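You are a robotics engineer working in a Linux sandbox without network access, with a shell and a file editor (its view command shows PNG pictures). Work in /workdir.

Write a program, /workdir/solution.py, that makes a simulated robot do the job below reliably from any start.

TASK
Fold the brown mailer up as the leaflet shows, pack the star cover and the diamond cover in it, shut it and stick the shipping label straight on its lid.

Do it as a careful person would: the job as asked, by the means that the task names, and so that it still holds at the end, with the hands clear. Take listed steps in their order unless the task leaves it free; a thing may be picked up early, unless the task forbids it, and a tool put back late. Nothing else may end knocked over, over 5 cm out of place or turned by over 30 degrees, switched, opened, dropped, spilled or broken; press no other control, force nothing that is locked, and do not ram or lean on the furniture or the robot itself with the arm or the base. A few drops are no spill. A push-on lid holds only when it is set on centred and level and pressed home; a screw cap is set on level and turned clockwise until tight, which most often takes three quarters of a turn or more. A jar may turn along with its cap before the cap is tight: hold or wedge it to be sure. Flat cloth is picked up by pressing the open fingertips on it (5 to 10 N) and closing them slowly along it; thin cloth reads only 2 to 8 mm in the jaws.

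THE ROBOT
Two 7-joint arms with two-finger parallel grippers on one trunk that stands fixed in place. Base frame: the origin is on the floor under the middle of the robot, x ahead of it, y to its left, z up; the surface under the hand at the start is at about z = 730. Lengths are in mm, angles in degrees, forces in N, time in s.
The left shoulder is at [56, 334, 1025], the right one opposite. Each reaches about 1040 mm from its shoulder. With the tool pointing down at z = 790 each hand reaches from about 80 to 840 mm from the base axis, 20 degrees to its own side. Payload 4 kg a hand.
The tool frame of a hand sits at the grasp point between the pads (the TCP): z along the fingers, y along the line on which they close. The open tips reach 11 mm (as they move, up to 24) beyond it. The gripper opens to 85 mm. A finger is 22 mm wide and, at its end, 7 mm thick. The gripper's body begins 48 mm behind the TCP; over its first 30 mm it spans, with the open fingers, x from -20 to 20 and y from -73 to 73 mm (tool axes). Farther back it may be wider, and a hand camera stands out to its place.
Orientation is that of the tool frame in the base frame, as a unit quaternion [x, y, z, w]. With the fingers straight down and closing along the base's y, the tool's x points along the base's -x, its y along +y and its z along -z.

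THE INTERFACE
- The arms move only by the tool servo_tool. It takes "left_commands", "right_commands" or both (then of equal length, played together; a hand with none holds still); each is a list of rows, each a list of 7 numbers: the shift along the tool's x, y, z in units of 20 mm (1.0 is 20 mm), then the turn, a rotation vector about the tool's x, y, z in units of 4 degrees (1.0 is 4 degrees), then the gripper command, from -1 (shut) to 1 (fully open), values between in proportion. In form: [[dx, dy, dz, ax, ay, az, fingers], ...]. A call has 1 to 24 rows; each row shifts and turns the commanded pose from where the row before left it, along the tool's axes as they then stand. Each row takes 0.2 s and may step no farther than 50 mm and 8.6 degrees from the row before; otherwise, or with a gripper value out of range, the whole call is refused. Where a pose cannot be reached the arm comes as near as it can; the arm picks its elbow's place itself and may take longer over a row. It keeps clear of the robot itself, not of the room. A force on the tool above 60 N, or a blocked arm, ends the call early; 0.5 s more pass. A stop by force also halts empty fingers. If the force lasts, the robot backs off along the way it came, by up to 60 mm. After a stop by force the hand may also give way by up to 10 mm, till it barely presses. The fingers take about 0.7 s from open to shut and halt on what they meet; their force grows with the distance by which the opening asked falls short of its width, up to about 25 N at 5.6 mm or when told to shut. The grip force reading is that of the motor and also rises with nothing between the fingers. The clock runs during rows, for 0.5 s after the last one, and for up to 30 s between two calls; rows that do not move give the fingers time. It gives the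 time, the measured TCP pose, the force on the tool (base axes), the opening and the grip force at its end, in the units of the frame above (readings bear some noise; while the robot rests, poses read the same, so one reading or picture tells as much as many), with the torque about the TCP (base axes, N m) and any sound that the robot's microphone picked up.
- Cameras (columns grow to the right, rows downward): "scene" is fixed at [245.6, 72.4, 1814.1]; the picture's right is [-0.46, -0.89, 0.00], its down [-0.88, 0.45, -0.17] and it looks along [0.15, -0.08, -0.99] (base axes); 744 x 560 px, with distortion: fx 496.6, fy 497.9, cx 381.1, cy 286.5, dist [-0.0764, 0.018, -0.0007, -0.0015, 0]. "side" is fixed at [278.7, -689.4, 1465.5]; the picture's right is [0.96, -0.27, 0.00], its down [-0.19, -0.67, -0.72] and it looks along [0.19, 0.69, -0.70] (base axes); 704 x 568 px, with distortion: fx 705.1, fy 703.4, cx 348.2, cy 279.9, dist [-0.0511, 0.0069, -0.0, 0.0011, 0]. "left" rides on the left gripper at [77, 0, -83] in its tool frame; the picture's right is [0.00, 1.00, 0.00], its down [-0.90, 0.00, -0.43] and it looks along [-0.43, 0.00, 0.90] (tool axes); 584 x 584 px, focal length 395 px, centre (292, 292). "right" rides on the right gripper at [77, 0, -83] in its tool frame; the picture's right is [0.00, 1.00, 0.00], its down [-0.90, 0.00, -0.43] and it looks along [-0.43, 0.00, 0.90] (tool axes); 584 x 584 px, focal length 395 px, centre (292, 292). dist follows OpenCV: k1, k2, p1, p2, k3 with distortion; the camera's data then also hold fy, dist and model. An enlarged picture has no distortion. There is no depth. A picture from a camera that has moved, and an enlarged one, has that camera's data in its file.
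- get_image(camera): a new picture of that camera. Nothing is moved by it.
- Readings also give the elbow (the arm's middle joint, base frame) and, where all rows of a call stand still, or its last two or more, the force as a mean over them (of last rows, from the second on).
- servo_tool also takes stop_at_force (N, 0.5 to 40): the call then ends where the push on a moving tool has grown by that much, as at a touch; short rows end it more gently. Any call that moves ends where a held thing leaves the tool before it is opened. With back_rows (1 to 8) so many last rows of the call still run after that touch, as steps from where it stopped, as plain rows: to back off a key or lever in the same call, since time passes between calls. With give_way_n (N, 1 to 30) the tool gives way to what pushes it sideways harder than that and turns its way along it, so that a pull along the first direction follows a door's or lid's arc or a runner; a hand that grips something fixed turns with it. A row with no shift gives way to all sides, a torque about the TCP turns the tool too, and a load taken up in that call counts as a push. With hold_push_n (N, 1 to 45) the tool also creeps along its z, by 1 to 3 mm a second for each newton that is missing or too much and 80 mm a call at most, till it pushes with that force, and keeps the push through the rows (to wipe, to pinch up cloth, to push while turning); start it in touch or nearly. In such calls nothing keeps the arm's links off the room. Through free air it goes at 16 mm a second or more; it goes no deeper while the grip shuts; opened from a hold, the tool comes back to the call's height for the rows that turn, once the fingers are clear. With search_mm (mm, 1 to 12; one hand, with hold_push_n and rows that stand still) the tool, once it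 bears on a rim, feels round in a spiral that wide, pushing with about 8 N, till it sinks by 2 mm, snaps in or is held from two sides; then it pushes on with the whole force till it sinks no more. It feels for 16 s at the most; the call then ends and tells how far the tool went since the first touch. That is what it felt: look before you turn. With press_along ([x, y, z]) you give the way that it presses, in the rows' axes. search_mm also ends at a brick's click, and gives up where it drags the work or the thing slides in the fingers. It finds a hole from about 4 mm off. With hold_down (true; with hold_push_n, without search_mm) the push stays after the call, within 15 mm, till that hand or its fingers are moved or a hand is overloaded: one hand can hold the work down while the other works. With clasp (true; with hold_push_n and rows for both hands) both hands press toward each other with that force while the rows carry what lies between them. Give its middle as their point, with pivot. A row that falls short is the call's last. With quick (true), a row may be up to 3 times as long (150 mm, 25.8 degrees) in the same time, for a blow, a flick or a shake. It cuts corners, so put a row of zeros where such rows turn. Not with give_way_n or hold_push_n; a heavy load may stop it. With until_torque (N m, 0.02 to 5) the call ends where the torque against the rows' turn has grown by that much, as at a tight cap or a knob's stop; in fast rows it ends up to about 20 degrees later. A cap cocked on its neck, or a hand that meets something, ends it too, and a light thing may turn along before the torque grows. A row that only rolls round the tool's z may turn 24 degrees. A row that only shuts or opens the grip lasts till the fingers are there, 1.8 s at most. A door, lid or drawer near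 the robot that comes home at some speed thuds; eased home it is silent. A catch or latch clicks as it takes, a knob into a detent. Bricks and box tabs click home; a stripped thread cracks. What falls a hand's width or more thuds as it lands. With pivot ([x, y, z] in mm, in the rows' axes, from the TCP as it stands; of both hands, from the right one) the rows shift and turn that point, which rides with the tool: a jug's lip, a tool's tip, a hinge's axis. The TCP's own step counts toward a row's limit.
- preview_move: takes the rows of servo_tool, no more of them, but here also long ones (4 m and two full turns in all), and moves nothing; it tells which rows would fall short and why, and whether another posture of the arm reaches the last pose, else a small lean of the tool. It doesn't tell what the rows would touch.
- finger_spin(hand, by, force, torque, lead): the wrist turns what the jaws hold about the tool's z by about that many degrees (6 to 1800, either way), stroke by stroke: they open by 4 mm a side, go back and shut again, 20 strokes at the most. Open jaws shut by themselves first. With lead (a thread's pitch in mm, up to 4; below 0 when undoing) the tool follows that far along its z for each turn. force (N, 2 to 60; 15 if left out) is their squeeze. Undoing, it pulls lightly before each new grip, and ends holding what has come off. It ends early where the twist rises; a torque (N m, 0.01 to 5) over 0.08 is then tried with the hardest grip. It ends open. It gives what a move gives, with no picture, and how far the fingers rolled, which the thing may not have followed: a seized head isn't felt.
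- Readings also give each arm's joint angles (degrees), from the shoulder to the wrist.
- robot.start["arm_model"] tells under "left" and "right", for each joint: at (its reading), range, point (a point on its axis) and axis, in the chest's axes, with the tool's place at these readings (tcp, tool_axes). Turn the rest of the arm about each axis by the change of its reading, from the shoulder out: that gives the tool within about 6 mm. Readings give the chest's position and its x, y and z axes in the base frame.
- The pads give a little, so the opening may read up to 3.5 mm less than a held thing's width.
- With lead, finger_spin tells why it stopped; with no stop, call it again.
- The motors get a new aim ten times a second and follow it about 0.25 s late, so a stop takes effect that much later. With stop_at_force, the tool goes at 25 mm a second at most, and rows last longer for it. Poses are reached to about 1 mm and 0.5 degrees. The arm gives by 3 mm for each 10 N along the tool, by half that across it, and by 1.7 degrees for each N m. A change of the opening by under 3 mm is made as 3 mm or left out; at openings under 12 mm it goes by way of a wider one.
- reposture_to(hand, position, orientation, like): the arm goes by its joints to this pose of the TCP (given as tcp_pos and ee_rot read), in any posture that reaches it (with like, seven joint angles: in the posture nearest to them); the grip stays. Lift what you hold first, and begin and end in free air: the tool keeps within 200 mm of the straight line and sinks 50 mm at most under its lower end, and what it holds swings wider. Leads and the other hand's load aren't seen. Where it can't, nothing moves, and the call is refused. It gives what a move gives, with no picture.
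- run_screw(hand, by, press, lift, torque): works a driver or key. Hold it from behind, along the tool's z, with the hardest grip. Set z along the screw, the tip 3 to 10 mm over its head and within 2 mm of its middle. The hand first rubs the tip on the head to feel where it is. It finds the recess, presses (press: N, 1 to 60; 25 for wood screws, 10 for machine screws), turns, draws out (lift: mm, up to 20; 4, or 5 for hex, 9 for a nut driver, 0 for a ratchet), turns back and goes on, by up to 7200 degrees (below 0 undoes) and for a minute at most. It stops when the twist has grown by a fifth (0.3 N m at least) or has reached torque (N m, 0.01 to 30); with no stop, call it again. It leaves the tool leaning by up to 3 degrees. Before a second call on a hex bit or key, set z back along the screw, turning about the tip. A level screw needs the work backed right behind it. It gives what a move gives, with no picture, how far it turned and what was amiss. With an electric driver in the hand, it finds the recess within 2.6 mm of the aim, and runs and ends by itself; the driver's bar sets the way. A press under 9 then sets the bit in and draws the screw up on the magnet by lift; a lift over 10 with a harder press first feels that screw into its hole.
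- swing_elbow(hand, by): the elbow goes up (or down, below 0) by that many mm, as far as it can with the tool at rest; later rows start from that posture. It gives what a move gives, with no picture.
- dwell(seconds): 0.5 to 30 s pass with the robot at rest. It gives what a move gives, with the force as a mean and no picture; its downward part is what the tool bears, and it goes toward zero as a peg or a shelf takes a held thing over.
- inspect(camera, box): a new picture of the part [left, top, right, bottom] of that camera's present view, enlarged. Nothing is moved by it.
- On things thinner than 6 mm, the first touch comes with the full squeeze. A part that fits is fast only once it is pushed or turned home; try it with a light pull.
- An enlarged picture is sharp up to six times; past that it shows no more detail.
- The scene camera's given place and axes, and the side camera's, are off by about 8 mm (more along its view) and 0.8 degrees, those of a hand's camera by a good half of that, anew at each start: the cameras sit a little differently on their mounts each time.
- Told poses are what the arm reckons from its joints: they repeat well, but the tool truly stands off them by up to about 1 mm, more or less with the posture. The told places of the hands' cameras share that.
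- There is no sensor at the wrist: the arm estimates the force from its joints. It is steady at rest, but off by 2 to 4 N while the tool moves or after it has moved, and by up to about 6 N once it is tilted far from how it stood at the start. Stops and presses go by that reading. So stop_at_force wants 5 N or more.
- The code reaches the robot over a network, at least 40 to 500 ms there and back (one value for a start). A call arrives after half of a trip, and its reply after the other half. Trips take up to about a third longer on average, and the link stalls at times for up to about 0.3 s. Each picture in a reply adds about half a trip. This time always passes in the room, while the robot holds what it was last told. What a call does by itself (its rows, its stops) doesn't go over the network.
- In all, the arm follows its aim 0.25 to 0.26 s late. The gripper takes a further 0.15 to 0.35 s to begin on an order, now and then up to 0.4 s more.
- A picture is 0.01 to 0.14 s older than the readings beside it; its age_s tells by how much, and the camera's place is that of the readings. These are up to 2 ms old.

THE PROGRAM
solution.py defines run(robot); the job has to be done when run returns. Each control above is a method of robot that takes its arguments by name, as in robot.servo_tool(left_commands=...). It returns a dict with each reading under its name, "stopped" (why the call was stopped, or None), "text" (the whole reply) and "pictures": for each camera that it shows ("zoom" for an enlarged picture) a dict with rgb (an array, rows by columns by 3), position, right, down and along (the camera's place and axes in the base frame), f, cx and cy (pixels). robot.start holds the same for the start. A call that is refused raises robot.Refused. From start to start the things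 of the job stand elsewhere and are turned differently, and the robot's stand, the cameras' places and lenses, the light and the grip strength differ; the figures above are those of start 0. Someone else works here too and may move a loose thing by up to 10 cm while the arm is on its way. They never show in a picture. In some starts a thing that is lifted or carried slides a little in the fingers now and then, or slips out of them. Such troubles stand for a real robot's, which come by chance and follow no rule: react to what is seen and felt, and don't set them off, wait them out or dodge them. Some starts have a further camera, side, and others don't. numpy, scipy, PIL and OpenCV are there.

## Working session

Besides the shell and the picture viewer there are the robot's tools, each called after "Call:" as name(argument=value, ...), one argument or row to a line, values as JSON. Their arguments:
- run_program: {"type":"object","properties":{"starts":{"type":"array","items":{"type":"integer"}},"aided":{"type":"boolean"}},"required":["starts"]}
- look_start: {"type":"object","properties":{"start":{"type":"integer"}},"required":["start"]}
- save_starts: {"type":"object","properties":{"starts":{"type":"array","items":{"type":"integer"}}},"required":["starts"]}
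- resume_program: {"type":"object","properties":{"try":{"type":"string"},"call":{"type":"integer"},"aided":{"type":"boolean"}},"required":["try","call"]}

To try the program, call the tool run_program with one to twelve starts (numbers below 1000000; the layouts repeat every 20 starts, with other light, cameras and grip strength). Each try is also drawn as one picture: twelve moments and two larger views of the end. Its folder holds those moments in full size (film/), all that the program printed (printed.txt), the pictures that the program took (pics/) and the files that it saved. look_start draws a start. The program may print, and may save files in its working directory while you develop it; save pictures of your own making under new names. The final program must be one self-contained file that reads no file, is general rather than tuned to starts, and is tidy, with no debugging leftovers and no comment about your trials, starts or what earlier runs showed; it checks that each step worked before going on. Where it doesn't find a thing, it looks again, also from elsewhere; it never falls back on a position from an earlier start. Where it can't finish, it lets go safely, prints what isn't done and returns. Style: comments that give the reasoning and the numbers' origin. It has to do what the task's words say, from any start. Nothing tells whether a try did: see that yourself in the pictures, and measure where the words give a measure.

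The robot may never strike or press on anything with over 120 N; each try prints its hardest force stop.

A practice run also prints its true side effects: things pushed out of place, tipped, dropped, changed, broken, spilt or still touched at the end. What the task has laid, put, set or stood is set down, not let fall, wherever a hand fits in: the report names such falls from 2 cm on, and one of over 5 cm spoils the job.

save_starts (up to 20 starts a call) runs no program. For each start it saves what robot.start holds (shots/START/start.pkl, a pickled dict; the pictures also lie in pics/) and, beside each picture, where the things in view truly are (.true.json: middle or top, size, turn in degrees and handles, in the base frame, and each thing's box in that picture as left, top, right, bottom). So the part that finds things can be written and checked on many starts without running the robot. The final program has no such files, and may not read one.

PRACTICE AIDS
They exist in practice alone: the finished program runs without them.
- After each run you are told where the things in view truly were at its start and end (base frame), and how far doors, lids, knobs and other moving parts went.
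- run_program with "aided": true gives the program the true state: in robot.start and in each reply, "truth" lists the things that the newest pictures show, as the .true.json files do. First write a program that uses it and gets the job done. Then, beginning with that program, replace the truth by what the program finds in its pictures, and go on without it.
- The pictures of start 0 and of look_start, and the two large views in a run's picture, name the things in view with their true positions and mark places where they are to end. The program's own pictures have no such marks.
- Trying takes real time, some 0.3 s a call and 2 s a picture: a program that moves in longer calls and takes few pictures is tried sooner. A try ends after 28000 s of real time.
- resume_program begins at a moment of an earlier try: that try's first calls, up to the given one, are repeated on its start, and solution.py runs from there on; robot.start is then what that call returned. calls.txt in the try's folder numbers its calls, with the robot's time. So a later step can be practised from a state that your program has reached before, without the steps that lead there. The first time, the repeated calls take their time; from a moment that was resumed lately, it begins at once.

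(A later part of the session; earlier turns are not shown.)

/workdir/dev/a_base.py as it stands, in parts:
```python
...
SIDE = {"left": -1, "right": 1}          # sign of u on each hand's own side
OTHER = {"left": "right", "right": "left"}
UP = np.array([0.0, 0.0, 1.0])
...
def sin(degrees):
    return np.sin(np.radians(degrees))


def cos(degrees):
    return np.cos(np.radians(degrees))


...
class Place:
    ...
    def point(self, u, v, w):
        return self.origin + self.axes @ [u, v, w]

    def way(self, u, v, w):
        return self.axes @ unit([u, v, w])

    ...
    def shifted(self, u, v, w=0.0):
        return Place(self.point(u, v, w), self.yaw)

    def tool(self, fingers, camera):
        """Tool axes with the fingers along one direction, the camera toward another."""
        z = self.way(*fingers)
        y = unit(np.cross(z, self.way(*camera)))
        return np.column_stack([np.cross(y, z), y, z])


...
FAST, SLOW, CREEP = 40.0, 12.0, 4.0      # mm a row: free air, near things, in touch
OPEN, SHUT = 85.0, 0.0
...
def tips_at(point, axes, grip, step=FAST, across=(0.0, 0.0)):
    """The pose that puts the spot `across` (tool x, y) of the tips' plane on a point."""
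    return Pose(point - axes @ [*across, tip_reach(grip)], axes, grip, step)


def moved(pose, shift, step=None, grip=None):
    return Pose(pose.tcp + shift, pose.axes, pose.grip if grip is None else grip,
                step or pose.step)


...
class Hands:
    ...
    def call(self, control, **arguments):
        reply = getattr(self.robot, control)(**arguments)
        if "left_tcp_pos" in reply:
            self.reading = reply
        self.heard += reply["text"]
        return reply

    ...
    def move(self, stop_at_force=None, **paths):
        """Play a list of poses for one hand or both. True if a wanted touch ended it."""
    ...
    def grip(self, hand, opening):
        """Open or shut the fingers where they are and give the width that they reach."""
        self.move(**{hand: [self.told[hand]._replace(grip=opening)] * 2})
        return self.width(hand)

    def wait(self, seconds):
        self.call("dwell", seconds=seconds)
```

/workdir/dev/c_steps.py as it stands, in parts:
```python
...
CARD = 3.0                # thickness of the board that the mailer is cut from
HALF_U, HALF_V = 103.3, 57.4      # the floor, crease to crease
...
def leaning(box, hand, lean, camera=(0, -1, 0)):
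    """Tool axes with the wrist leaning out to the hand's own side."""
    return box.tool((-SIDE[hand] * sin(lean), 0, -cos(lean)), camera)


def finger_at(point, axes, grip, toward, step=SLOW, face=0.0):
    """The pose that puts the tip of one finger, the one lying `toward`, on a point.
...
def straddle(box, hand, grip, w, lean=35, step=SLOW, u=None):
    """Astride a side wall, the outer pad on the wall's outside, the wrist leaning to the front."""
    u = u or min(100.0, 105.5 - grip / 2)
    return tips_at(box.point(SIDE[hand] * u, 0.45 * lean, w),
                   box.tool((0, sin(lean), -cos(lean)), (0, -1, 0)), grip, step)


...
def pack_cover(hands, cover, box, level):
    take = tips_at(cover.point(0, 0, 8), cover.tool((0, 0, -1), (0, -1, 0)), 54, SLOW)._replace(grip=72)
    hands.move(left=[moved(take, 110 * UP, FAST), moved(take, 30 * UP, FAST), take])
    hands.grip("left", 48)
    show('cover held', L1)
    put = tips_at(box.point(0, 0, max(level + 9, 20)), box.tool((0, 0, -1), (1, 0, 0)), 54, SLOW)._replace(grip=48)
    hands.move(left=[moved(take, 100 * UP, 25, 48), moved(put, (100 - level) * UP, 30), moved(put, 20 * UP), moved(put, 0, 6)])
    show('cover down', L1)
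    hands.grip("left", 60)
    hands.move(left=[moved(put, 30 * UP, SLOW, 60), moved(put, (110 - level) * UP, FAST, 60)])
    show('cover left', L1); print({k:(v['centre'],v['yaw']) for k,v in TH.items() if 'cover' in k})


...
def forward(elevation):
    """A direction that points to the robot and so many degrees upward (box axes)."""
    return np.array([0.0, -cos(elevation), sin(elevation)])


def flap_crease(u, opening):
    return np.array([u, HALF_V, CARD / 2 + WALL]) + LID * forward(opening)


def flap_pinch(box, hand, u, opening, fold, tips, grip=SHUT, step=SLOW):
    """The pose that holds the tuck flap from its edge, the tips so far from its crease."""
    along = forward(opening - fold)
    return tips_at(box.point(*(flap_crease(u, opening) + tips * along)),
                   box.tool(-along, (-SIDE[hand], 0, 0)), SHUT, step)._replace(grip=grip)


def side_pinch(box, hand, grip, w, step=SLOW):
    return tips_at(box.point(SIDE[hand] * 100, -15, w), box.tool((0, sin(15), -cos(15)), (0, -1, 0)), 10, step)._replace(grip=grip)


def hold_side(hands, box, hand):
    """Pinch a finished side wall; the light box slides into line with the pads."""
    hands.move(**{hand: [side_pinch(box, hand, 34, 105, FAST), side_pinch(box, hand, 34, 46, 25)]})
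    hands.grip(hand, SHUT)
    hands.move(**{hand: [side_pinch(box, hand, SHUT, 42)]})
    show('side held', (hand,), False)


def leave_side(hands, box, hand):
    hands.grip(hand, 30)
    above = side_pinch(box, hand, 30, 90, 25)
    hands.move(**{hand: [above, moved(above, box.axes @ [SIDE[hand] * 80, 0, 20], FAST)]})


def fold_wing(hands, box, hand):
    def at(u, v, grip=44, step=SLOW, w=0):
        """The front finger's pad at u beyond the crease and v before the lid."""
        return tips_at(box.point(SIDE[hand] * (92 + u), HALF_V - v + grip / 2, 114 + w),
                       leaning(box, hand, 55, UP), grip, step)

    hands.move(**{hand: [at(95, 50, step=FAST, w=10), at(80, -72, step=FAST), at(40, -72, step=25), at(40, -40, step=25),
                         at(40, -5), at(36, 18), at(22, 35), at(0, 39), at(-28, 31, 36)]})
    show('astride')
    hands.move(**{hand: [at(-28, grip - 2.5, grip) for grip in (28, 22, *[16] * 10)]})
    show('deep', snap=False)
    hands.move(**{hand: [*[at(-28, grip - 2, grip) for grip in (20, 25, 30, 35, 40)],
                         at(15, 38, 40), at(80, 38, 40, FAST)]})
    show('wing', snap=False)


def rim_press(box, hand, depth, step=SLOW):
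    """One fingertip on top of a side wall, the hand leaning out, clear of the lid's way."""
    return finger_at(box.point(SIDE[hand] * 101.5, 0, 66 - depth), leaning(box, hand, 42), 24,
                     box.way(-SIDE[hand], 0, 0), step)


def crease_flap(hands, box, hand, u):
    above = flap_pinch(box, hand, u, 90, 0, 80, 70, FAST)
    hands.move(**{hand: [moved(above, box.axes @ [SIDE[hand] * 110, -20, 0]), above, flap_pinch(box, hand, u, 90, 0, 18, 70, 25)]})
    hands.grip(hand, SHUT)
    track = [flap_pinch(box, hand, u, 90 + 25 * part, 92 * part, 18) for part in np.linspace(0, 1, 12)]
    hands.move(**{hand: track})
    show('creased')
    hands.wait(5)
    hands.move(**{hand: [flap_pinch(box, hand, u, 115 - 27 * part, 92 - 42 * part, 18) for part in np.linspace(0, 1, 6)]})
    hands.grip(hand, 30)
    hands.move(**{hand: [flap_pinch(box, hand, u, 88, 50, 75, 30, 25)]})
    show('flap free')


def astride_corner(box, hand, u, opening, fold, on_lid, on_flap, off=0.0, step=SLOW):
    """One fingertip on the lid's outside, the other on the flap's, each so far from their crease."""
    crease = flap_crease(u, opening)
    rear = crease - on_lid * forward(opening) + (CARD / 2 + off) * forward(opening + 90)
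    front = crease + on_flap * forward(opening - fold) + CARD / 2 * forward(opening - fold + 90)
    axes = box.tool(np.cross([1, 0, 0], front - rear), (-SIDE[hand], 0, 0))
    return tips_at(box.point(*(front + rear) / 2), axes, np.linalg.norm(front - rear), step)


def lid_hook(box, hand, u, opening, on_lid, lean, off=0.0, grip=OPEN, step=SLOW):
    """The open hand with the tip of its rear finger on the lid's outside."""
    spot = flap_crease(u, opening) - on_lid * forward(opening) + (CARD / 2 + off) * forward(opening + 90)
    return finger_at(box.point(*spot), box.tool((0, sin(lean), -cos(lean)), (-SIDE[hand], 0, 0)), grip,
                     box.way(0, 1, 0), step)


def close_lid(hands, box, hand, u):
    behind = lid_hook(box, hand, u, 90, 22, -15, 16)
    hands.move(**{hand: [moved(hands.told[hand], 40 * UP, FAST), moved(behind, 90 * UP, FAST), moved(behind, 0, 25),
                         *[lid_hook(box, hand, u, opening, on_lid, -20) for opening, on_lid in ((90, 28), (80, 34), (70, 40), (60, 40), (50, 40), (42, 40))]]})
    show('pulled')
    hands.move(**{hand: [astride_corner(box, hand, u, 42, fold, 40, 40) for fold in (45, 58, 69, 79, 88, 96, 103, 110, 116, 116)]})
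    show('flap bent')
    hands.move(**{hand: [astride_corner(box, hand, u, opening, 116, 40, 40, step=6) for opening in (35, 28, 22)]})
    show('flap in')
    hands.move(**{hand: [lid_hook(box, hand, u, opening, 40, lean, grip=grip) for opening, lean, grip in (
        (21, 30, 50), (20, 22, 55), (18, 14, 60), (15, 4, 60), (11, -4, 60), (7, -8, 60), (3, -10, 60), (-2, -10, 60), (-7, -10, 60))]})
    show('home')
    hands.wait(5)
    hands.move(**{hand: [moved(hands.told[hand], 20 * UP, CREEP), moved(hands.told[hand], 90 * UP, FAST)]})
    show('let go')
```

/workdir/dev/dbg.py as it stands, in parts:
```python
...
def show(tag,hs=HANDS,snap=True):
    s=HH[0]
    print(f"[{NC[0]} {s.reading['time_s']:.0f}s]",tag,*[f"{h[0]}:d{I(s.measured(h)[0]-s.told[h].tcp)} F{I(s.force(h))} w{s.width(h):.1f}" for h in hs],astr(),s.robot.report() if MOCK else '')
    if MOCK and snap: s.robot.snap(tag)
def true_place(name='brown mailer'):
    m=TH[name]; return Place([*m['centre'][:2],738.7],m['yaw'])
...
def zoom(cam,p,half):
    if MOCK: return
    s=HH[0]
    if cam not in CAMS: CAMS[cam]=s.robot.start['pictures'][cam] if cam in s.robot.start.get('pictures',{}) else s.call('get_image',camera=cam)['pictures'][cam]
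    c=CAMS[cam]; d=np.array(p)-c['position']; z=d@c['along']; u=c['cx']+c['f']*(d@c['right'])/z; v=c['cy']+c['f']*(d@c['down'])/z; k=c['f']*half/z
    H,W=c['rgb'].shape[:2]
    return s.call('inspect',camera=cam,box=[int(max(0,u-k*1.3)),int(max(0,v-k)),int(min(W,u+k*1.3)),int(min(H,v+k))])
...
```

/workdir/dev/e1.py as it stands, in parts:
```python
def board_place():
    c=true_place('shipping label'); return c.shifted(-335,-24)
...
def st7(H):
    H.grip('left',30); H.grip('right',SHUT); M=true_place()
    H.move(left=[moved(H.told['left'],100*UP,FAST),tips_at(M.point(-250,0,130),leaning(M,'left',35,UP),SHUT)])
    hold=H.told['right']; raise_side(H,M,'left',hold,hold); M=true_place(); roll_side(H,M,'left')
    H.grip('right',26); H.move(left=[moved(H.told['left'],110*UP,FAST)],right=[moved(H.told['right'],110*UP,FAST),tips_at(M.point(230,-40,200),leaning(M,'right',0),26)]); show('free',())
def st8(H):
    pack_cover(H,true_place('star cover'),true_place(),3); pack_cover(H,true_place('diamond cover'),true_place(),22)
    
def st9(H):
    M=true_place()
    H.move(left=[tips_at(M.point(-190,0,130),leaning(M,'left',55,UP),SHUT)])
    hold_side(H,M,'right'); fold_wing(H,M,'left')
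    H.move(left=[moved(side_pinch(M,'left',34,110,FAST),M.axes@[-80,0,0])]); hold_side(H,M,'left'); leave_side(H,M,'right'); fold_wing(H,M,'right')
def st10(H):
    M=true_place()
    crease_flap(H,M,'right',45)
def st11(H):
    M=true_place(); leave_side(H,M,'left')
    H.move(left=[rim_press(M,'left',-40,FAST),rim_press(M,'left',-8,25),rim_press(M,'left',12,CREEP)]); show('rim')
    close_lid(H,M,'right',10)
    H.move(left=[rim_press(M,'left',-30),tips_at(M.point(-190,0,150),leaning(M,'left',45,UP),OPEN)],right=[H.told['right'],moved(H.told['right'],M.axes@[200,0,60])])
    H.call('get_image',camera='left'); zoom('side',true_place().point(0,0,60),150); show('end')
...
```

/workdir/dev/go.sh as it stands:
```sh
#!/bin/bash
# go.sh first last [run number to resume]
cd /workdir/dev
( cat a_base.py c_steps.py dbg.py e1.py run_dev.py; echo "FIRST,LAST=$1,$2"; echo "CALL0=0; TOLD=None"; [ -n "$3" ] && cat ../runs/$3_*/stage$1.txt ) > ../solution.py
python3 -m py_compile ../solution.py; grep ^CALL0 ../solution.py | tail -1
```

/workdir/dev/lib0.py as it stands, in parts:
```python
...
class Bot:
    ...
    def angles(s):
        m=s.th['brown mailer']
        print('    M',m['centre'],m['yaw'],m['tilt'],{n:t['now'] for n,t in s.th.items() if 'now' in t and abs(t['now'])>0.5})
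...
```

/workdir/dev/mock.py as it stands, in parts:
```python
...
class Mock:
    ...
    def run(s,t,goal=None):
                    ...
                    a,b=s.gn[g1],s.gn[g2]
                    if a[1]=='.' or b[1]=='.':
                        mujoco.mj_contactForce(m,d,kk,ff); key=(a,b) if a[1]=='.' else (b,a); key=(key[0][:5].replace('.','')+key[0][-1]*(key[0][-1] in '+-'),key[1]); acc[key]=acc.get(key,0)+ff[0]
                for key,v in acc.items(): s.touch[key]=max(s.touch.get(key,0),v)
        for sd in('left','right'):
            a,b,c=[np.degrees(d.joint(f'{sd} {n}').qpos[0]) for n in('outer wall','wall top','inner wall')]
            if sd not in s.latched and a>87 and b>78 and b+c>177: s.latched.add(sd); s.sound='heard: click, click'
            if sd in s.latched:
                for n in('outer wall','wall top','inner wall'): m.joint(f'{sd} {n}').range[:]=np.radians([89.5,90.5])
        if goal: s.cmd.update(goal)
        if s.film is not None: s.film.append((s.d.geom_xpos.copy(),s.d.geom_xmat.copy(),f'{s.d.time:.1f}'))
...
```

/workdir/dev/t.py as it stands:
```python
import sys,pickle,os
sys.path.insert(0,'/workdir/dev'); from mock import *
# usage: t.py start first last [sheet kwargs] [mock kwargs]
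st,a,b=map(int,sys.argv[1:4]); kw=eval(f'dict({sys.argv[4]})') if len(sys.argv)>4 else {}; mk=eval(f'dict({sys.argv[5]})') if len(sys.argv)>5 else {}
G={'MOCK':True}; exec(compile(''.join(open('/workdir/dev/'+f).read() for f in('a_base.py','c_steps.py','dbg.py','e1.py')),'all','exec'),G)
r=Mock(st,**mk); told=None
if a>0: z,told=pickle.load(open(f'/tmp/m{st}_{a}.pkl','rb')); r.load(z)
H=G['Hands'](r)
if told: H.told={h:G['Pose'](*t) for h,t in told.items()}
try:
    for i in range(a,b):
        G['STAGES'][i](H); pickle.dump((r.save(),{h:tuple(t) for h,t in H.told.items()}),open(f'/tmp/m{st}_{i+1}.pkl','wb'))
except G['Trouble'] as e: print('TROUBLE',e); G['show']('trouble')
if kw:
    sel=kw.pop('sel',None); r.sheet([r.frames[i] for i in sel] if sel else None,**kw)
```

```bash
cd /workdir/dev
python3 - <<'E'
s=open('c_steps.py').read()
a=s.index('def side_pinch'); b=s.index('def rim_press')
s=s[:a]+'''def hold_side(hands, box, hand):
    """Pinch a finished side wall; the light box slides into line with the pads."""
    above = straddle(box, hand, 34, 90, step=FAST, u=100)
    hands.move(**{hand: [moved(above, box.axes @ [SIDE[hand] * 60, -60, 10]), moved(above, box.axes @ [0, -50, 0]),
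                         straddle(box, hand, 34, 32, step=25, u=100)]})
    hands.grip(hand, SHUT)
    hands.move(**{hand: [straddle(box, hand, SHUT, 28)]})
    show('side held', (hand,), False)


def leave_side(hands, box, hand):
    hands.grip(hand, 30)
    above = straddle(box, hand, 30, 90, step=25, u=100)
    hands.move(**{hand: [moved(above, box.axes @ [0, -50, 0]), moved(above, box.axes @ [SIDE[hand] * 90, -60, 30], FAST)]})


def wing_pinch(box, hand, opening, fold, grip=SHUT, out=0.0, step=SLOW):
    """The pose that holds a wing by its outer corner while lid and wing stand at these angles."""
    along = forward(opening)
    across = cos(fold) * np.array([SIDE[hand], 0, 0]) + sin(fold) * forward(opening - 90)
    wrist = cos(40) * along + sin(40) * across
    spot = flap_crease(SIDE[hand] * 92, opening) - 49 * along + 32 * across + out * wrist
    return tips_at(box.point(*spot), box.tool(-wrist, along), SHUT, step)._replace(grip=grip)


def fold_wing(hands, box, hand, opening):
    def at(u, v, grip=44, step=SLOW, w=0):
        """The front finger's pad at u beyond the crease and v before the lid."""
        return tips_at(box.point(SIDE[hand] * (92 + u), HALF_V - v + grip / 2, 120 + w),
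                       leaning(box, hand, 55, UP), grip, step)

    hands.move(**{hand: [wing_pinch(box, hand, opening, 0, 70, 90, FAST), wing_pinch(box, hand, opening, 0, 70, 0, 25)]})
    hands.grip(hand, SHUT)
    hands.move(**{hand: [wing_pinch(box, hand, 90 + (opening - 90) * max(0, 1 - fold / 60), fold)
                         for fold in (*range(0, 120, 7), *[119] * 10)]})
    show('turned')
    hands.move(**{hand: [wing_pinch(box, hand, 90, fold) for fold in range(112, 64, -7)]})
    hands.grip(hand, 24)
    hands.move(**{hand: [wing_pinch(box, hand, 90, 70, 24, 55, 25), at(75, 50, step=FAST, w=40), at(50, 39, step=25)]})
    show('left', snap=False)
    hands.move(**{hand: [at(0, 39), at(-28, 31, 36)]})
    show('astride', snap=False)
    hands.move(**{hand: [at(-28, grip - 2.5, grip) for grip in (28, 22, *[16] * 10)]})
    show('deep', snap=False)
    hands.move(**{hand: [*[at(-28, grip - 2, grip) for grip in (20, 25, 30, 35, 40)],
                         at(15, 38, 40), at(80, 38, 40, FAST)]})
    show('wing', snap=False)


'''+s[b:]
a=s.index('def crease_flap'); b=s.index('def astride_corner')
s=s[:a]+'''def crease_flap(hands, box, hand, u):
    above = flap_pinch(box, hand, u, 90, 0, 80, 70, FAST)
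    hands.move(**{hand: [moved(above, box.axes @ [SIDE[hand] * 110, -20, 0]), above, flap_pinch(box, hand, u, 90, 0, 18, 70, 25)]})
    hands.grip(hand, SHUT)
    track = [flap_pinch(box, hand, u, 90 + 38 * part, 102 * part, 18) for part in np.linspace(0, 1, 11)]
    hands.move(**{hand: track})
    show('creased')
    hands.wait(6)
    hands.move(**{hand: [flap_pinch(box, hand, u, 128 - 18 * part, 102 - 46 * part, 18) for part in np.linspace(0, 1, 6)]})
    hands.grip(hand, 30)
    clear = flap_pinch(box, hand, u, 110, 56, 75, 30, 25)
    hands.move(**{hand: [clear, moved(clear, box.axes @ [SIDE[hand] * 220, -40, 0], FAST)]})
    show('flap free')


'''+s[b:]
s=s.replace('''    behind = lid_hook(box, hand, u, 90, 22, -15, 16)''','''    behind = lid_hook(box, hand, u, 110, 12, -20, 18)''').replace("((90, 28), (80, 34)","((110, 12), (100, 18), (90, 26), (80, 34)")
open('c_steps.py','w').write(s)
s=open('e1.py').read()
s=s[:s.index("    H.grip('right',26)")]+'''def st8(H):
    M=true_place()
    leave_side(H,M,'left'); fold_wing(H,M,'left',113)
    hold_side(H,M,'left'); leave_side(H,M,'right'); fold_wing(H,M,'right',90)
def st9(H):
    M=true_place(); crease_flap(H,M,'right',55); leave_side(H,M,'left')
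def st10(H):
    pack_cover(H,true_place('star cover'),true_place(),3); pack_cover(H,true_place('diamond cover'),true_place(),22)
def st11(H):
    M=true_place()
    H.move(left=[moved(H.told['left'],M.axes@[-20,-50,0]),moved(rim_press(M,'left',-40,FAST),M.axes@[0,-40,0]),rim_press(M,'left',-8,25),rim_press(M,'left',12,CREEP)]); show('rim')
    close_lid(H,M,'right',10)
    H.move(left=[rim_press(M,'left',-30),tips_at(M.point(-190,0,150),leaning(M,'left',45,UP),OPEN)],right=[H.told['right'],moved(H.told['right'],M.axes@[200,0,60])])
    H.call('get_image',camera='left'); zoom('side',true_place().point(0,0,60),150); show('end')
STAGES=[st1,st2,st3,st4,st5,st6,st7,st8,st9,st10,st11]
'''
open('e1.py','w').write(s)
s=open('c_steps.py').read()
s=s.replace("moved(take, 100 * UP, 25, 48), moved(put, (100 - level) * UP, 30), moved(put, 20 * UP)","moved(take, 100 * UP, 25, 48), moved(put, box.axes @ [-200, -50, 85 - level], 30),\n                     moved(put, box.axes @ [0, -50, 85 - level], 30), moved(put, (70 - level) * UP, 25), moved(put, 20 * UP)")
s=s.replace("moved(put, (110 - level) * UP, FAST, 60)]","moved(put, (70 - level) * UP, 25, 60), moved(put, box.axes @ [0, -60, 90 - level], FAST, 60), moved(put, box.axes @ [-200, -60, 90 - level], FAST, 60)]")
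open('c_steps.py','w').write(s)
s=open('e1.py').read()
s=s.replace("moved(H.told['left'],M.axes@[-20,-50,0]),","")
open('e1.py','w').write(s)
E
python3 t.py 3 5 7 | tail -4;  python3 t.py 3 7 11 "az=70,el=15,half=170,at=(0,0,120),size=300,sel=[0,1,2,3,10,11,12,13,14,15]"
```

```text
  ! 14 heard: click, click
[14 157s] closed l:d-1,1,0 F-3,1,0 w8.6 r:d1,-1,0 F3,-2,0 w8.7 lbe=89 liw=90 lwt=90 M=[479,-20,741]-88t0 
[15 161s] seated l:d0,1,0 F0,1,0 w14.2 r:d0,-1,0 F0,-1,0 w8.3 M=[477,-20,740]-87t0 
      touch Lpal/lwt:36
[6 180s] turned l:d0,1,0 F0,2,1 w2.2 r:d0,-1,0 F0,-2,-1 w8.4 bw=84 fw=83 lbe=90 lfe=90 liw=89 llw=119 low=90 lwt=89 l=5 rbe=90 rfe=90 riw=89 row=90 rwt=90 M=[468,-21,741]-87t0 
      touch Lpad+/low:6 Lpad-/liw:6
      WARN {'ARMS CLOSE': 96, 'HANDS CLOSE': (0, 'L.wrist', 'R.wrist')}
[9 188s] left l:d0,0,0 F0,0,0 w44.0 r:d0,0,0 F0,0,0 w8.5 llw=68 l=2 M=[466,-20,740]-87t0 
      WARN {'ARMS CLOSE': 108, 'HANDS CLOSE': (19, 'L.wrist', 'R.wrist')}
[10 190s] astride l:d0,2,0 F-1,5,0 w36.6 r:d0,-2,0 F1,-5,-1 w8.7 llw=128 M=[467,-21,744]-88t2 
      touch Lfin+/llw:6 Lfin-/lid:4 Lpad-/lid:9
[11 193s] deep l:d-1,2,0 F-2,4,0 w17.5 r:d1,-2,0 F2,-4,0 w8.6 llw=150 l=6 M=[468,-21,744]-88t2 
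      touch Lfin+/llw:8 Lpad+/llw:9 Lpad-/lid:14
[12 196s] wing l:d0,0,0 F0,0,0 w40.0 r:d0,0,0 F0,0,0 w8.2 llw=86 l=2 M=[466,-20,740]-87t0 
      touch Lfin+/llw:5 Lpad+/llw:4 Lpad-/lid:4
[15 202s] side held l:d0,0,0 F0,0,1 w8.3 M=[465,-20,740]-87t0 
      touch Llin-/liw:3
[21 220s] turned l:d0,1,0 F0,2,-1 w8.4 r:d0,-1,0 F0,-2,1 w2.3 l=7 rlw=119 M=[467,-19,741]-87t0 
      touch Lblo/llw:7 Llin-/liw:10 Lpad-/lwt:19
      WARN {'ARMS CLOSE': 66, 'HANDS CLOSE': (18, 'L.wrist', 'R.wrist')}
[24 228s] left l:d0,0,0 F0,0,0 w8.5 r:d0,0,0 F0,0,0 w44.0 l=2 rlw=68 M=[466,-20,741]-87t0 
      WARN {'ARMS CLOSE': 77, 'HANDS CLOSE': (19, 'L.wrist', 'R.wrist')}
[25 231s] astride l:d0,2,0 F0,5,-1 w8.7 r:d0,-2,0 F0,-5,0 w36.7 rlw=129 M=[467,-18,743]-87t2 
      touch Rfin-/rlw:8
[26 233s] deep l:d1,2,0 F1,4,-1 w8.6 r:d-1,-2,0 F-1,-4,0 w17.6 l=6 rlw=150 M=[467,-18,743]-87t1 
      touch Rfin-/rlw:8 Rpad+/lid:13 Rpad-/rlw:8
[27 236s] wing l:d0,0,0 F0,0,0 w8.3 r:d0,0,0 F0,0,0 w40.0 l=2 rlw=87 M=[466,-20,741]-87t0 
      touch Rfin-/rlw:4 Rpad+/lid:4 Rpad-/rlw:5
[30 243s] creased l:d0,-1,0 F0,-2,1 w8.7 r:d1,1,6 F3,1,13 w2.2 l=-22 tf=95 M=[466,-21,742]-87t2 
      touch Lblo/llw:4
      WARN {'ARMS CLOSE': 88}
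[34 254s] flap free l:d0,0,0 F0,0,0 w8.4 r:d0,0,0 F0,0,0 w30.0 l=-9 tf=50 M=[466,-20,741]-87t0 
      touch Lpad-/lwt:12
      WARN {'ARMS CLOSE': 88}
[38 260s] cover held l:d0,0,0 F0,0,0 w53.8 M=[466,-19,740]-87t0 
[40 269s] cover down l:d0,0,0 F0,0,-1 w53.8  
[42 272s] cover left l:d0,0,0 F0,0,0 w60.0  
      touch Lpad+/star cover:0 Lpad-/star cover:0
{'star cover': ([465.8, -19.2, 751.2], 2.7), 'diamond cover': ([477.0, 350.0, 748.2], -90.0)}
[44 278s] cover held l:d0,0,0 F0,0,0 w53.8  
[46 286s] cover down l:d0,0,0 F0,0,-1 w53.8  
[48 289s] cover left l:d0,0,0 F0,0,0 w60.0  
      touch Lpad+/diamond cover:0 Lpad-/diamond cover:0
{'star cover': ([465.8, -19.2, 751.1], 2.7), 'diamond cover': ([465.7, -19.2, 770.2], 2.7)}
[49 294s] rim l:d0,1,10 F0,2,22 w25.8 r:d0,0,0 F0,0,0 w30.0  
[51 301s] pulled l:d-2,0,10 F-4,1,22 w25.8 r:d6,1,8 F13,1,20 w85.4 bw=92 l=32 tf=44 M=[463,-19,740]-88t0 
      touch Rfin+/lid:5
[52 304s] flap bent l:d-1,2,10 F-3,6,23 w25.5 r:d1,3,5 F3,6,11 w63.8 llw=88 tf=93 M=[462,-16,740]-88t0 
      touch Rfin+/lid:4
[53 306s] flap in l:d-1,2,10 F-1,6,23 w25.5 r:d0,3,6 F-1,6,13 w64.0 l=51 M=[463,-16,740]-88t0 
[54 309s] home l:d1,-2,10 F1,-3,22 w26.1 r:d2,-2,33 F3,-5,76 w85.4 bw=83 l=63 tf=40 M=[465,-22,740]-88t0 
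      touch Rfin+/lid:24
[56 316s] let go l:d1,2,10 F2,6,23 w25.5 r:d0,0,0 F0,0,0 w60.0 bw=81 l=94 rlw=89 tf=-25 M=[482,-13,740]-82t0 
      touch Lfin-/llw:9 Lfin-/lwt:2 Lfin-/lid:2 Rfin+/lid:25 Rfin-/tf:5
[58 320s] end l:d0,0,0 F0,0,0 w85.0 r:d0,0,0 F0,0,0 w60.0 bw=83 l=60 M=[483,-20,740]-82t0 
      touch Lfin-/llw:5 Lpad-/lwt:18
```

```bash
cd /workdir/dev && python3 t.py 3 10 11 "az=90,el=0,half=130,at=(0,0,110),size=330,sel=[1,2,3,4]" >/dev/null
```

```text
(no output)
```

View /tmp/a.png

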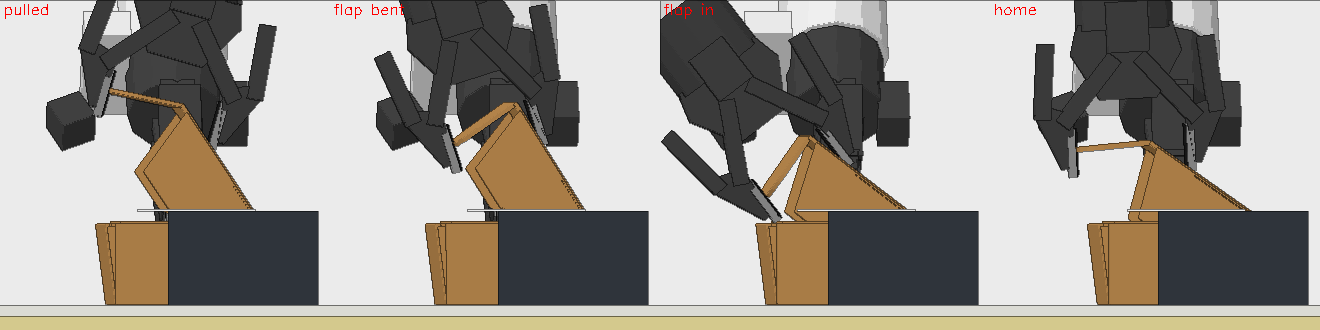

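```bash
cd /workdir/dev && python3 - <<'E'
s=open('c_steps.py').read()
a=s.index('def close_lid'); b=s.index("    show('pulled')")
s=s[:a]+'''def close_lid(hands, box, hand, u):
    def push(opening, off=0.0, step=SLOW):
        spot = flap_crease(u, opening) + 12 * forward(opening - 50) + (CARD / 2 + off) * forward(opening + 40)
        return finger_at(box.point(*spot), box.tool((0, -sin(17), -cos(17)), (-SIDE[hand], 0, 0)), 22,
                         box.way(0, -1, 0), step, 0.5)

    behind = push(112, 22, 25)
    hands.move(**{hand: [moved(behind, box.axes @ [SIDE[hand] * 170, 0, 60], FAST), moved(behind, 60 * UP, FAST), behind,
                         *[push(opening) for opening in range(112, 41, -10)],
                         *[astride_corner(box, hand, u, 42, 50, reach + 3, reach - 3) for reach in (20, 27, 33, 39, 39)]]})
'''+s[b:]
s=s.replace("fold, 40, 40) for fold in (45, 58,","fold, 42, 36) for fold in (58,").replace("116, 40, 40, step=6","116, 42, 36, step=6")
open('c_steps.py','w').write(s)
E
python3 t.py 3 10 11 "az=90,el=0,half=130,at=(0,0,110),size=330,sel=[1,2,3,4]"
```

```text
[1 294s] rim l:d0,1,10 F0,2,22 w25.8 r:d0,0,0 F0,0,0 w30.0 bw=83 fw=83 lbe=89 lfe=90 liw=89 llw=86 low=90 lwt=89 l=-9 rbe=90 rfe=90 riw=89 rlw=87 row=90 rwt=89 tf=50 M=[466,-19,740]-87t0 
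[3 303s] pulled l:d0,0,10 F0,1,22 w25.8 r:d0,0,2 F0,0,4 w72.1 bw=91 llw=88 l=44 tf=54 M=[466,-20,740]-87t0 
      touch Rfin-/tf:2 Rpad+/lid:3 Rpad-/tf:4
      WARN {'right SHORT': '2mm 0deg q=[  26.   69.   -3.    9.  175. -117. -116.]'}
[4 305s] flap bent l:d1,1,10 F2,2,22 w25.8 r:d-3,0,2 F-6,0,5 w44.9 bw=82 l=61 tf=88 M=[469,-19,740]-87t0 
      touch Rpad+/lid:6 Rpad-/tf:9
[5 307s] flap in l:d2,1,10 F4,2,22 w25.7 r:d-2,0,1 F-5,0,4 w44.6 l=80 rlw=89 tf=86 M=[470,-19,740]-87t0 
      touch Rpad-/tf:8
[6 310s] home l:d1,0,10 F2,2,22 w25.8 r:d-1,0,5 F-1,0,11 w60.2 llw=90 l=100 tf=78 M=[468,-19,740]-87t0 
      touch Rfin+/lid:11 Rpad+/lid:9 Rpad-/tf:3
[8 317s] let go l:d1,0,10 F2,2,22 w25.8 r:d0,0,0 F0,0,0 w60.0  
      touch Rfin+/lid:11
[10 321s] end l:d0,0,0 F0,0,0 w85.0 r:d0,0,0 F0,0,0 w60.0  
```

View /tmp/a.png

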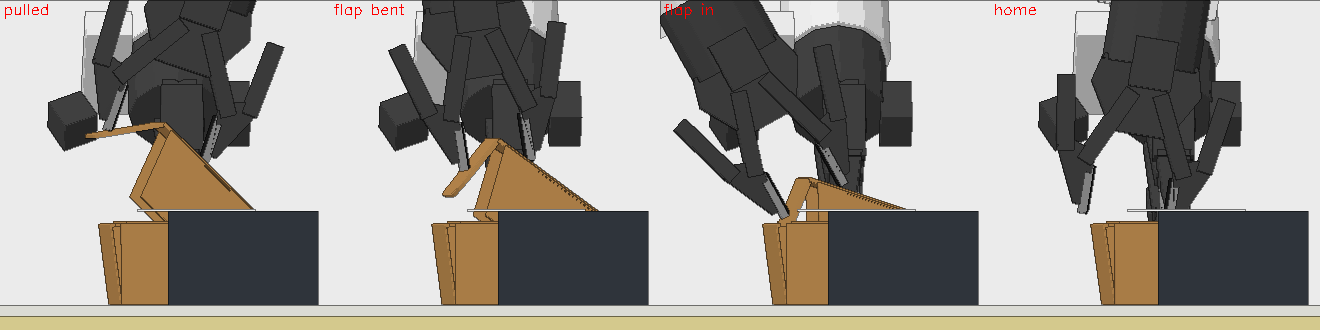

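```bash
cd /workdir/dev && python3 - <<'E'
s=open('mock.py').read()
s=s.replace("m.joint(f'{sd} {n}').range[:]=np.radians([89.5,90.5])","m.joint(f'{sd} {n}').range[:]=np.radians([89.5,90.5])\n                for n in('front wall','back wall'): m.joint(n).range[0]=np.radians(88.5)")
open('mock.py','w').write(s)
s=open('e1.py').read()
s=s.replace("close_lid(H,M,'right',10)","close_lid(H,M.shifted(0,float(__import__('os').environ.get('DV',0))),'right',10)")
open('e1.py','w').write(s)
E
for dv in -5 0 5; do for mu in .8 .4; do echo dv $dv mu $mu; DV=$dv python3 t.py 3 10 11 "" "verbose=False,mu_pad=$mu" | sed -n '2,6p' | grep -v WARN| sed 's/l:d[^r]*r:/r:/' | cut -c1-110; done; done
```

```text
dv -5 mu .8
[3 303s] pulled r:d0,0,2 F0,0,4 w72.1 bw=91 llw=88 l=47 
[4 305s] flap bent r:d-3,0,2 F-6,0,5 w44.9 bw=88 l=55 tf=88 M=[470,-19,740]-87t0 
[5 307s] flap in r:d-3,0,1 F-6,0,3 w44.8 l=74 rlw=89 tf=84 M=[472,-18,740]-86t0 
[6 310s] home r:d-1,0,10 F-1,0,23 w60.6 bw=92 fw=91 l=87 tf=33 M=[471,-18,740]-86t0 
dv -5 mu .4
[3 303s] pulled r:d1,0,1 F1,0,3 w72.2 bw=92 llw=88 l=47 
[4 305s] flap bent r:d-3,-1,2 F-7,-1,5 w45.0 bw=88 l=55 tf=89 M=[469,-19,740]-87t0 
[5 307s] flap in r:d-3,0,1 F-6,0,3 w44.8 l=74 rlw=89 tf=84 M=[472,-18,740]-86t0 
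[6 310s] home r:d-1,0,10 F-1,1,24 w60.6 bw=92 fw=92 l=87 tf=37 
dv 0 mu .8
[3 303s] pulled r:d0,0,2 F0,0,4 w72.1 bw=91 llw=88 l=44 tf=54 
[4 305s] flap bent r:d-3,0,2 F-7,0,5 w45.0 bw=88 l=54 tf=95 M=[471,-18,740]-87t0 
[5 307s] flap in r:d-3,-1,2 F-7,-2,4 w44.8 l=73 rlw=89 tf=85 M=[476,-16,740]-85t0 
[6 310s] home r:d0,0,9 F-1,0,22 w60.6 bw=91 llw=90 l=88 tf=2 M=[475,-16,740]-84t0 
dv 0 mu .4
[3 303s] pulled r:d0,0,1 F1,0,3 w72.2 bw=91 llw=88 l=44 tf=54 
[4 305s] flap bent r:d-3,-1,2 F-7,-2,5 w45.0 bw=88 l=54 tf=95 M=[471,-19,740]-86t0 
[5 307s] flap in r:d-3,0,1 F-6,-1,4 w44.8 l=73 rlw=89 tf=85 M=[477,-17,740]-84t0 
[6 310s] home r:d-1,0,10 F-2,0,24 w60.5 bw=92 fw=92 l=87 tf=38 M=[476,-16,740]-84t0 
dv 5 mu .8
[3 303s] pulled r:d0,0,1 F0,0,2 w72.2 bw=91 llw=88 l=44 tf=57 
[4 305s] flap bent r:d-3,0,2 F-8,-1,6 w45.0 bw=88 l=52 tf=100 M=[473,-18,740]-86t0 
[5 307s] flap in r:d-2,-1,11 F-5,-2,24 w46.0 l=64 M=[475,-17,740]-85t0 
[6 310s] home r:d-1,0,10 F-3,0,24 w60.4 bw=92 fw=91 l=87 rlw=89 tf=40 M=[474,-17,740]-85t0 
dv 5 mu .4
[3 303s] pulled r:d0,0,1 F0,0,2 w72.2 bw=91 llw=88 l=44 tf=58 
[4 305s] flap bent r:d-3,-1,2 F-8,-2,6 w45.0 bw=88 l=52 tf=101 M=[472,-19,740]-86t0 
[5 307s] flap in r:d-2,0,3 F-5,-1,6 w45.4 l=69 rlw=89 M=[475,-18,740]-85t0 
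[6 310s] home r:d0,0,6 F-1,0,13 w60.3 bw=90 l=93 tf=86 M=[473,-18,740]-85t0 
```

```bash
cd /workdir/dev && python3 - <<'E'
s=open('c_steps.py').read()
a=s.index('def rim_press'); b=s.index('def crease_flap')
s=s[:a]+'''def backstop(box, hand, u, ahead=0.0, out=0.0, step=SLOW):
    """Shut fingertips against the middle of the back wall."""
    axes = box.tool((-SIDE[hand] * cos(35) * cos(35), -cos(35) * sin(35), -sin(35)), UP)
    return moved(tips_at(box.point(u + SIDE[hand] * 9, HALF_V + 10.8 - ahead, 42), axes, SHUT, step), -out * axes[:, 2])


'''+s[b:]
a=s.index("    show('pulled')"); b=s.index("    show('flap bent')")
s=s[:a]+'''    show('pulled')
    other = OTHER[hand]
    hands.move(**{other: [moved(backstop(box, other, u, -15, 60, FAST), box.axes @ [SIDE[other] * 130, 0, 40]),
                          backstop(box, other, u, -15, 30, FAST), backstop(box, other, u, -10), backstop(box, other, u, step=CREEP)]})
    hands.move(**{hand: [astride_corner(box, hand, u, 42, fold, 42, 36) for fold in (58, 69, 79, 88, 96, 104, 112, 120, 120)],
                  other: [backstop(box, other, u, ahead) for ahead in (1, 2, 3, 4, 5, 6, 7, 7, 7)]})
'''+s[b:]
s=s.replace("116, 42, 36, step=6","120, 42, 36, step=6")
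open('c_steps.py','w').write(s)
s=open('e1.py').read()
a=s.index("    H.move(left=[moved(rim_press"); b=s.index("    close_lid")
s=s[:a]+s[b:]
s=s.replace("rim_press(M,'left',-30),","backstop(M,'left',10,-10,90,25),")
open('e1.py','w').write(s)
E
for dv in -5 0 5; do for mu in .4 .25; do echo dv $dv mu $mu; DV=$dv python3 t.py 3 10 11 "" "verbose=False,mu_side=$mu" | grep -v WARN | sed -n '1,5p' | sed 's/l:d[^r]*r:/r:/; s/lbe.*lwt=89//; s/rbe.*rwt=89//' | cut -c1-110; done; done
```

```text
dv -5 mu .4
[2 298s] pulled r:d0,0,2 F0,0,4 w72.1 bw=91 fw=88  l=46  tf=51 M=[464,-19,740]-88t0 
[4 305s] flap bent r:d-4,0,2 F-10,-1,6 w43.0 l=48 tf=112 M=[460,-20,740]-87t0 
[5 307s] flap in r:d-5,-1,1 F-10,-2,3 w42.9 l=68 tf=114 
[6 310s] home r:d-1,0,6 F-2,0,14 w60.3 l=93 tf=86 M=[452,-20,740]-88t0 
[8 317s] let go r:d0,0,0 F0,0,0 w60.0 M=[453,-20,740]-88t0 
dv -5 mu .25
[2 298s] pulled r:d0,0,1 F0,0,3 w72.1 bw=91 fw=88  l=46  tf=51 M=[463,-19,740]-88t0 
[4 305s] flap bent r:d-4,-1,3 F-9,-2,6 w43.0 l=48 tf=112 M=[460,-20,740]-87t0 
[5 307s] flap in r:d-5,-1,1 F-10,-2,3 w42.9 l=67 tf=114 
[6 310s] home r:d-1,0,6 F-1,0,14 w60.3 l=92 tf=87 M=[452,-20,740]-87t0 
[8 317s] let go r:d0,0,0 F0,0,0 w60.0  
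dv 0 mu .4
[2 298s] pulled r:d0,0,2 F0,0,4 w72.1 bw=91 fw=88  l=44  tf=53 M=[466,-19,740]-87t0 
[4 305s] flap bent r:d-4,-1,3 F-9,-2,6 w43.0 l=47 tf=112 M=[465,-20,740]-87t0 
[5 307s] flap in r:d-5,-1,1 F-10,-2,3 w42.9 l=67 tf=114 
[6 310s] home r:d-1,0,6 F-2,0,14 w60.3 l=93 tf=86 M=[458,-20,740]-87t0 
[8 317s] let go r:d0,0,0 F0,0,0 w60.0  
dv 0 mu .25
[2 298s] pulled r:d0,0,2 F0,0,4 w72.2 bw=91 fw=88  l=44  tf=54 M=[466,-19,740]-87t0 
[4 305s] flap bent r:d-4,0,2 F-9,-1,6 w43.0 l=48 tf=113 M=[465,-19,740]-87t0 
[5 307s] flap in r:d-5,-1,1 F-10,-2,3 w42.9 l=67 M=[465,-20,740]-87t0 
[6 310s] home r:d-1,0,6 F-2,0,14 w60.3 l=92 tf=87 M=[457,-20,740]-87t0 
[8 317s] let go r:d0,0,0 F0,0,0 w60.0 M=[458,-20,740]-87t0 
dv 5 mu .4
[2 298s] pulled r:d0,0,1 F0,0,2 w72.2 bw=91 fw=88  l=44  tf=57 M=[467,-19,740]-87t0 
[4 305s] flap bent r:d-4,0,3 F-10,0,6 w43.0 l=48 tf=113 M=[470,-19,740]-87t0 
[5 307s] flap in r:d-5,-1,1 F-10,-2,3 w42.9 l=68 M=[470,-20,740]-87t0 
[6 310s] home r:d-1,0,6 F-2,0,14 w60.2 l=93 tf=86 M=[462,-20,740]-87t0 
[8 317s] let go r:d0,0,0 F0,0,0 w60.0 M=[463,-20,740]-87t0 
dv 5 mu .25
[2 298s] pulled r:d0,0,1 F0,0,2 w72.2 bw=91 fw=88  l=44  tf=57 M=[466,-19,740]-87t0 
[4 305s] flap bent r:d-4,-1,3 F-9,-1,6 w43.0 l=48 tf=113 M=[470,-19,740]-87t0 
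[5 307s] flap in r:d-5,-1,1 F-10,-2,3 w42.9 l=67 M=[470,-20,740]-87t0 
[6 310s] home r:d-1,0,6 F-2,0,14 w60.3 l=92 tf=87 M=[462,-19,740]-87t0 
[8 317s] let go r:d0,0,0 F0,0,0 w60.0  
```

```bash
cd /workdir/dev
python3 - <<'E'
s=open('e1.py').read()
s=s.replace("H.call('get_image',camera='left'); zoom('side',true_place().point(0,0,60),150); show('end')","""H.call('get_image',camera='left'); zoom('side',true_place().point(0,0,60),150); show('end')
    B=board_place(); H.move(right=[tips_at(B.point(335,10,150),B.tool((0,sin(35),-cos(35)),(0,-1,0)),OPEN)]); H.call('get_image',camera='right')""")
open('e1.py','w').write(s)
E
./go.sh 6 11 030
```

```text
CALL0=59
```

Call:
resume_program(
  try="030_start3",
  call=59,
  aided=true,
)

```text
start 3: the program ran to its end; ended at 350 s after 62 calls; force stops 0; side effects: none; picture: runs/031_start3/film.png
truly, at the start (base frame, mm): brown mailer middle [447.0, -30.0, 740.0], turned -90.0 degrees; star cover middle [477.0, 260.0, 748.0], turned -90.0 degrees; brown mailer inside top [451.0, -30.0, 742.0], turned -90.0 degrees; diamond cover middle [477.0, 350.0, 748.0], turned -90.0 degrees; shipping label middle [471.0, -365.0, 814.0], turned -90.0 degrees; brown mailer right back ear middle [535.0, -155.0, 740.0], turned to 0.0 degrees (shut 90.0, open 0.0); brown mailer left inner wall middle [447.0, 174.0, 740.0], turned to 0.0 degrees (shut 90.0, open 0.0); brown mailer left wall top middle [447.0, 140.0, 740.0], turned to 0.0 degrees (shut 90.0, open 0.0); brown mailer right outer wall middle [447.0, -165.0, 740.0], turned to -0.0 degrees (shut 90.0, open 0.0); brown mailer left back ear middle [535.0, 95.0, 740.0], turned to 0.0 degrees (shut 90.0, open 0.0); brown mailer right lid wing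 middle [624.0, -145.0, 740.0], turned to 0.0 degrees (shut 90.0, open 0.0); brown mailer left outer wall middle [447.0, 105.0, 740.0], turned to -0.0 degrees (shut 90.0, open 0.0); brown mailer right wall top middle [447.0, -200.0, 740.0], turned to 0.0 degrees (shut 90.0, open 0.0); brown mailer back wall middle [536.0, -30.0, 740.0], turned to -0.0 degrees (shut 90.0, open 0.0); white work board middle [532.0, -30.0, 734.0], turned -90.0 degrees; brown mailer right inner wall middle [447.0, -234.0, 740.0], turned to 0.0 degrees (shut 90.0, open 0.0)
truly, at the end (base frame, mm): brown mailer middle [498.0, -16.0, 740.0], turned -91.0 degrees; star cover middle [496.0, -17.0, 751.0], turned 0.0 degrees; brown mailer inside top [502.0, -16.0, 742.0], turned -91.0 degrees; diamond cover middle [499.0, -17.0, 770.0], turned -2.0 degrees; shipping label middle [472.0, -365.0, 814.0], turned -90.0 degrees; brown mailer left wall top middle [499.0, 85.0, 803.0], turned to 92.2 degrees (shut 90.0, open 0.0); brown mailer left front ear middle [467.0, 85.0, 771.0], turned to 89.5 degrees (shut 90.0, open 0.0); brown mailer left outer wall middle [499.0, 88.0, 772.0], turned to 89.6 degrees (shut 90.0, open 0.0); brown mailer left inner wall middle [499.0, 81.0, 772.0], turned to 87.1 degrees (shut 90.0, open 0.0); brown mailer left lid wing middle [551.0, 78.0, 864.0], turned to 83.4 degrees (shut 90.0, open 0.0); brown mailer left back ear middle [532.0, 84.0, 771.0], turned to 89.5 degrees (shut 90.0, open 0.0); brown mailer right lid wing middle [548.0, -112.0, 864.0], turned to 81.6 degrees (shut 90.0, open 0.0); brown mailer tuck flap middle [594.0, -17.0, 938.0], turned to -0.1 degrees (shut 90.0, open 0.0); brown mailer front wall middle [440.0, -15.0, 772.0], turned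 to 89.9 degrees (shut 90.0, open 0.0); brown mailer lid middle [572.0, -17.0, 857.0], turned to -14.8 degrees (shut 90.0, open 0.0); brown mailer back wall middle [556.0, -17.0, 772.0], turned to 89.0 degrees (shut 90.0, open 0.0)
truly, parts that move: brown mailer right back ear turns from 90 (shut) to 0 (open) degrees: 0 at the start, 0 to 90.1 on the way, 89.5 at the end; brown mailer left inner wall turns from 90 (shut) to 0 (open) degrees: 0 at the start, 0 to 109.5 on the way, 87.1 at the end; brown mailer left wall top turns from 90 (shut) to 0 (open) degrees: 0 at the start, 0 to 97.7 on the way, 92.2 at the end; brown mailer right outer wall turns from 90 (shut) to 0 (open) degrees: -0 at the start, -0 to 90.5 on the way, 89.6 at the end; brown mailer left back ear turns from 90 (shut) to 0 (open) degrees: 0 at the start, 0 to 90.2 on the way, 89.5 at the end; brown mailer right lid wing turns from 90 (shut) to 0 (open) degrees: 0 at the start, -0.2 to 144.3 on the way, 81.6 at the end; brown mailer left outer wall turns from 90 (shut) to 0 (open) degrees: -0 at the start, -0 to 90.4 on the way, 89.6 at the end; brown mailer right wall top turns from 90 (shut) to 0 (open) degrees: 0 at the start, 0 to 92.5 on the way, 89.8 at the end
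```

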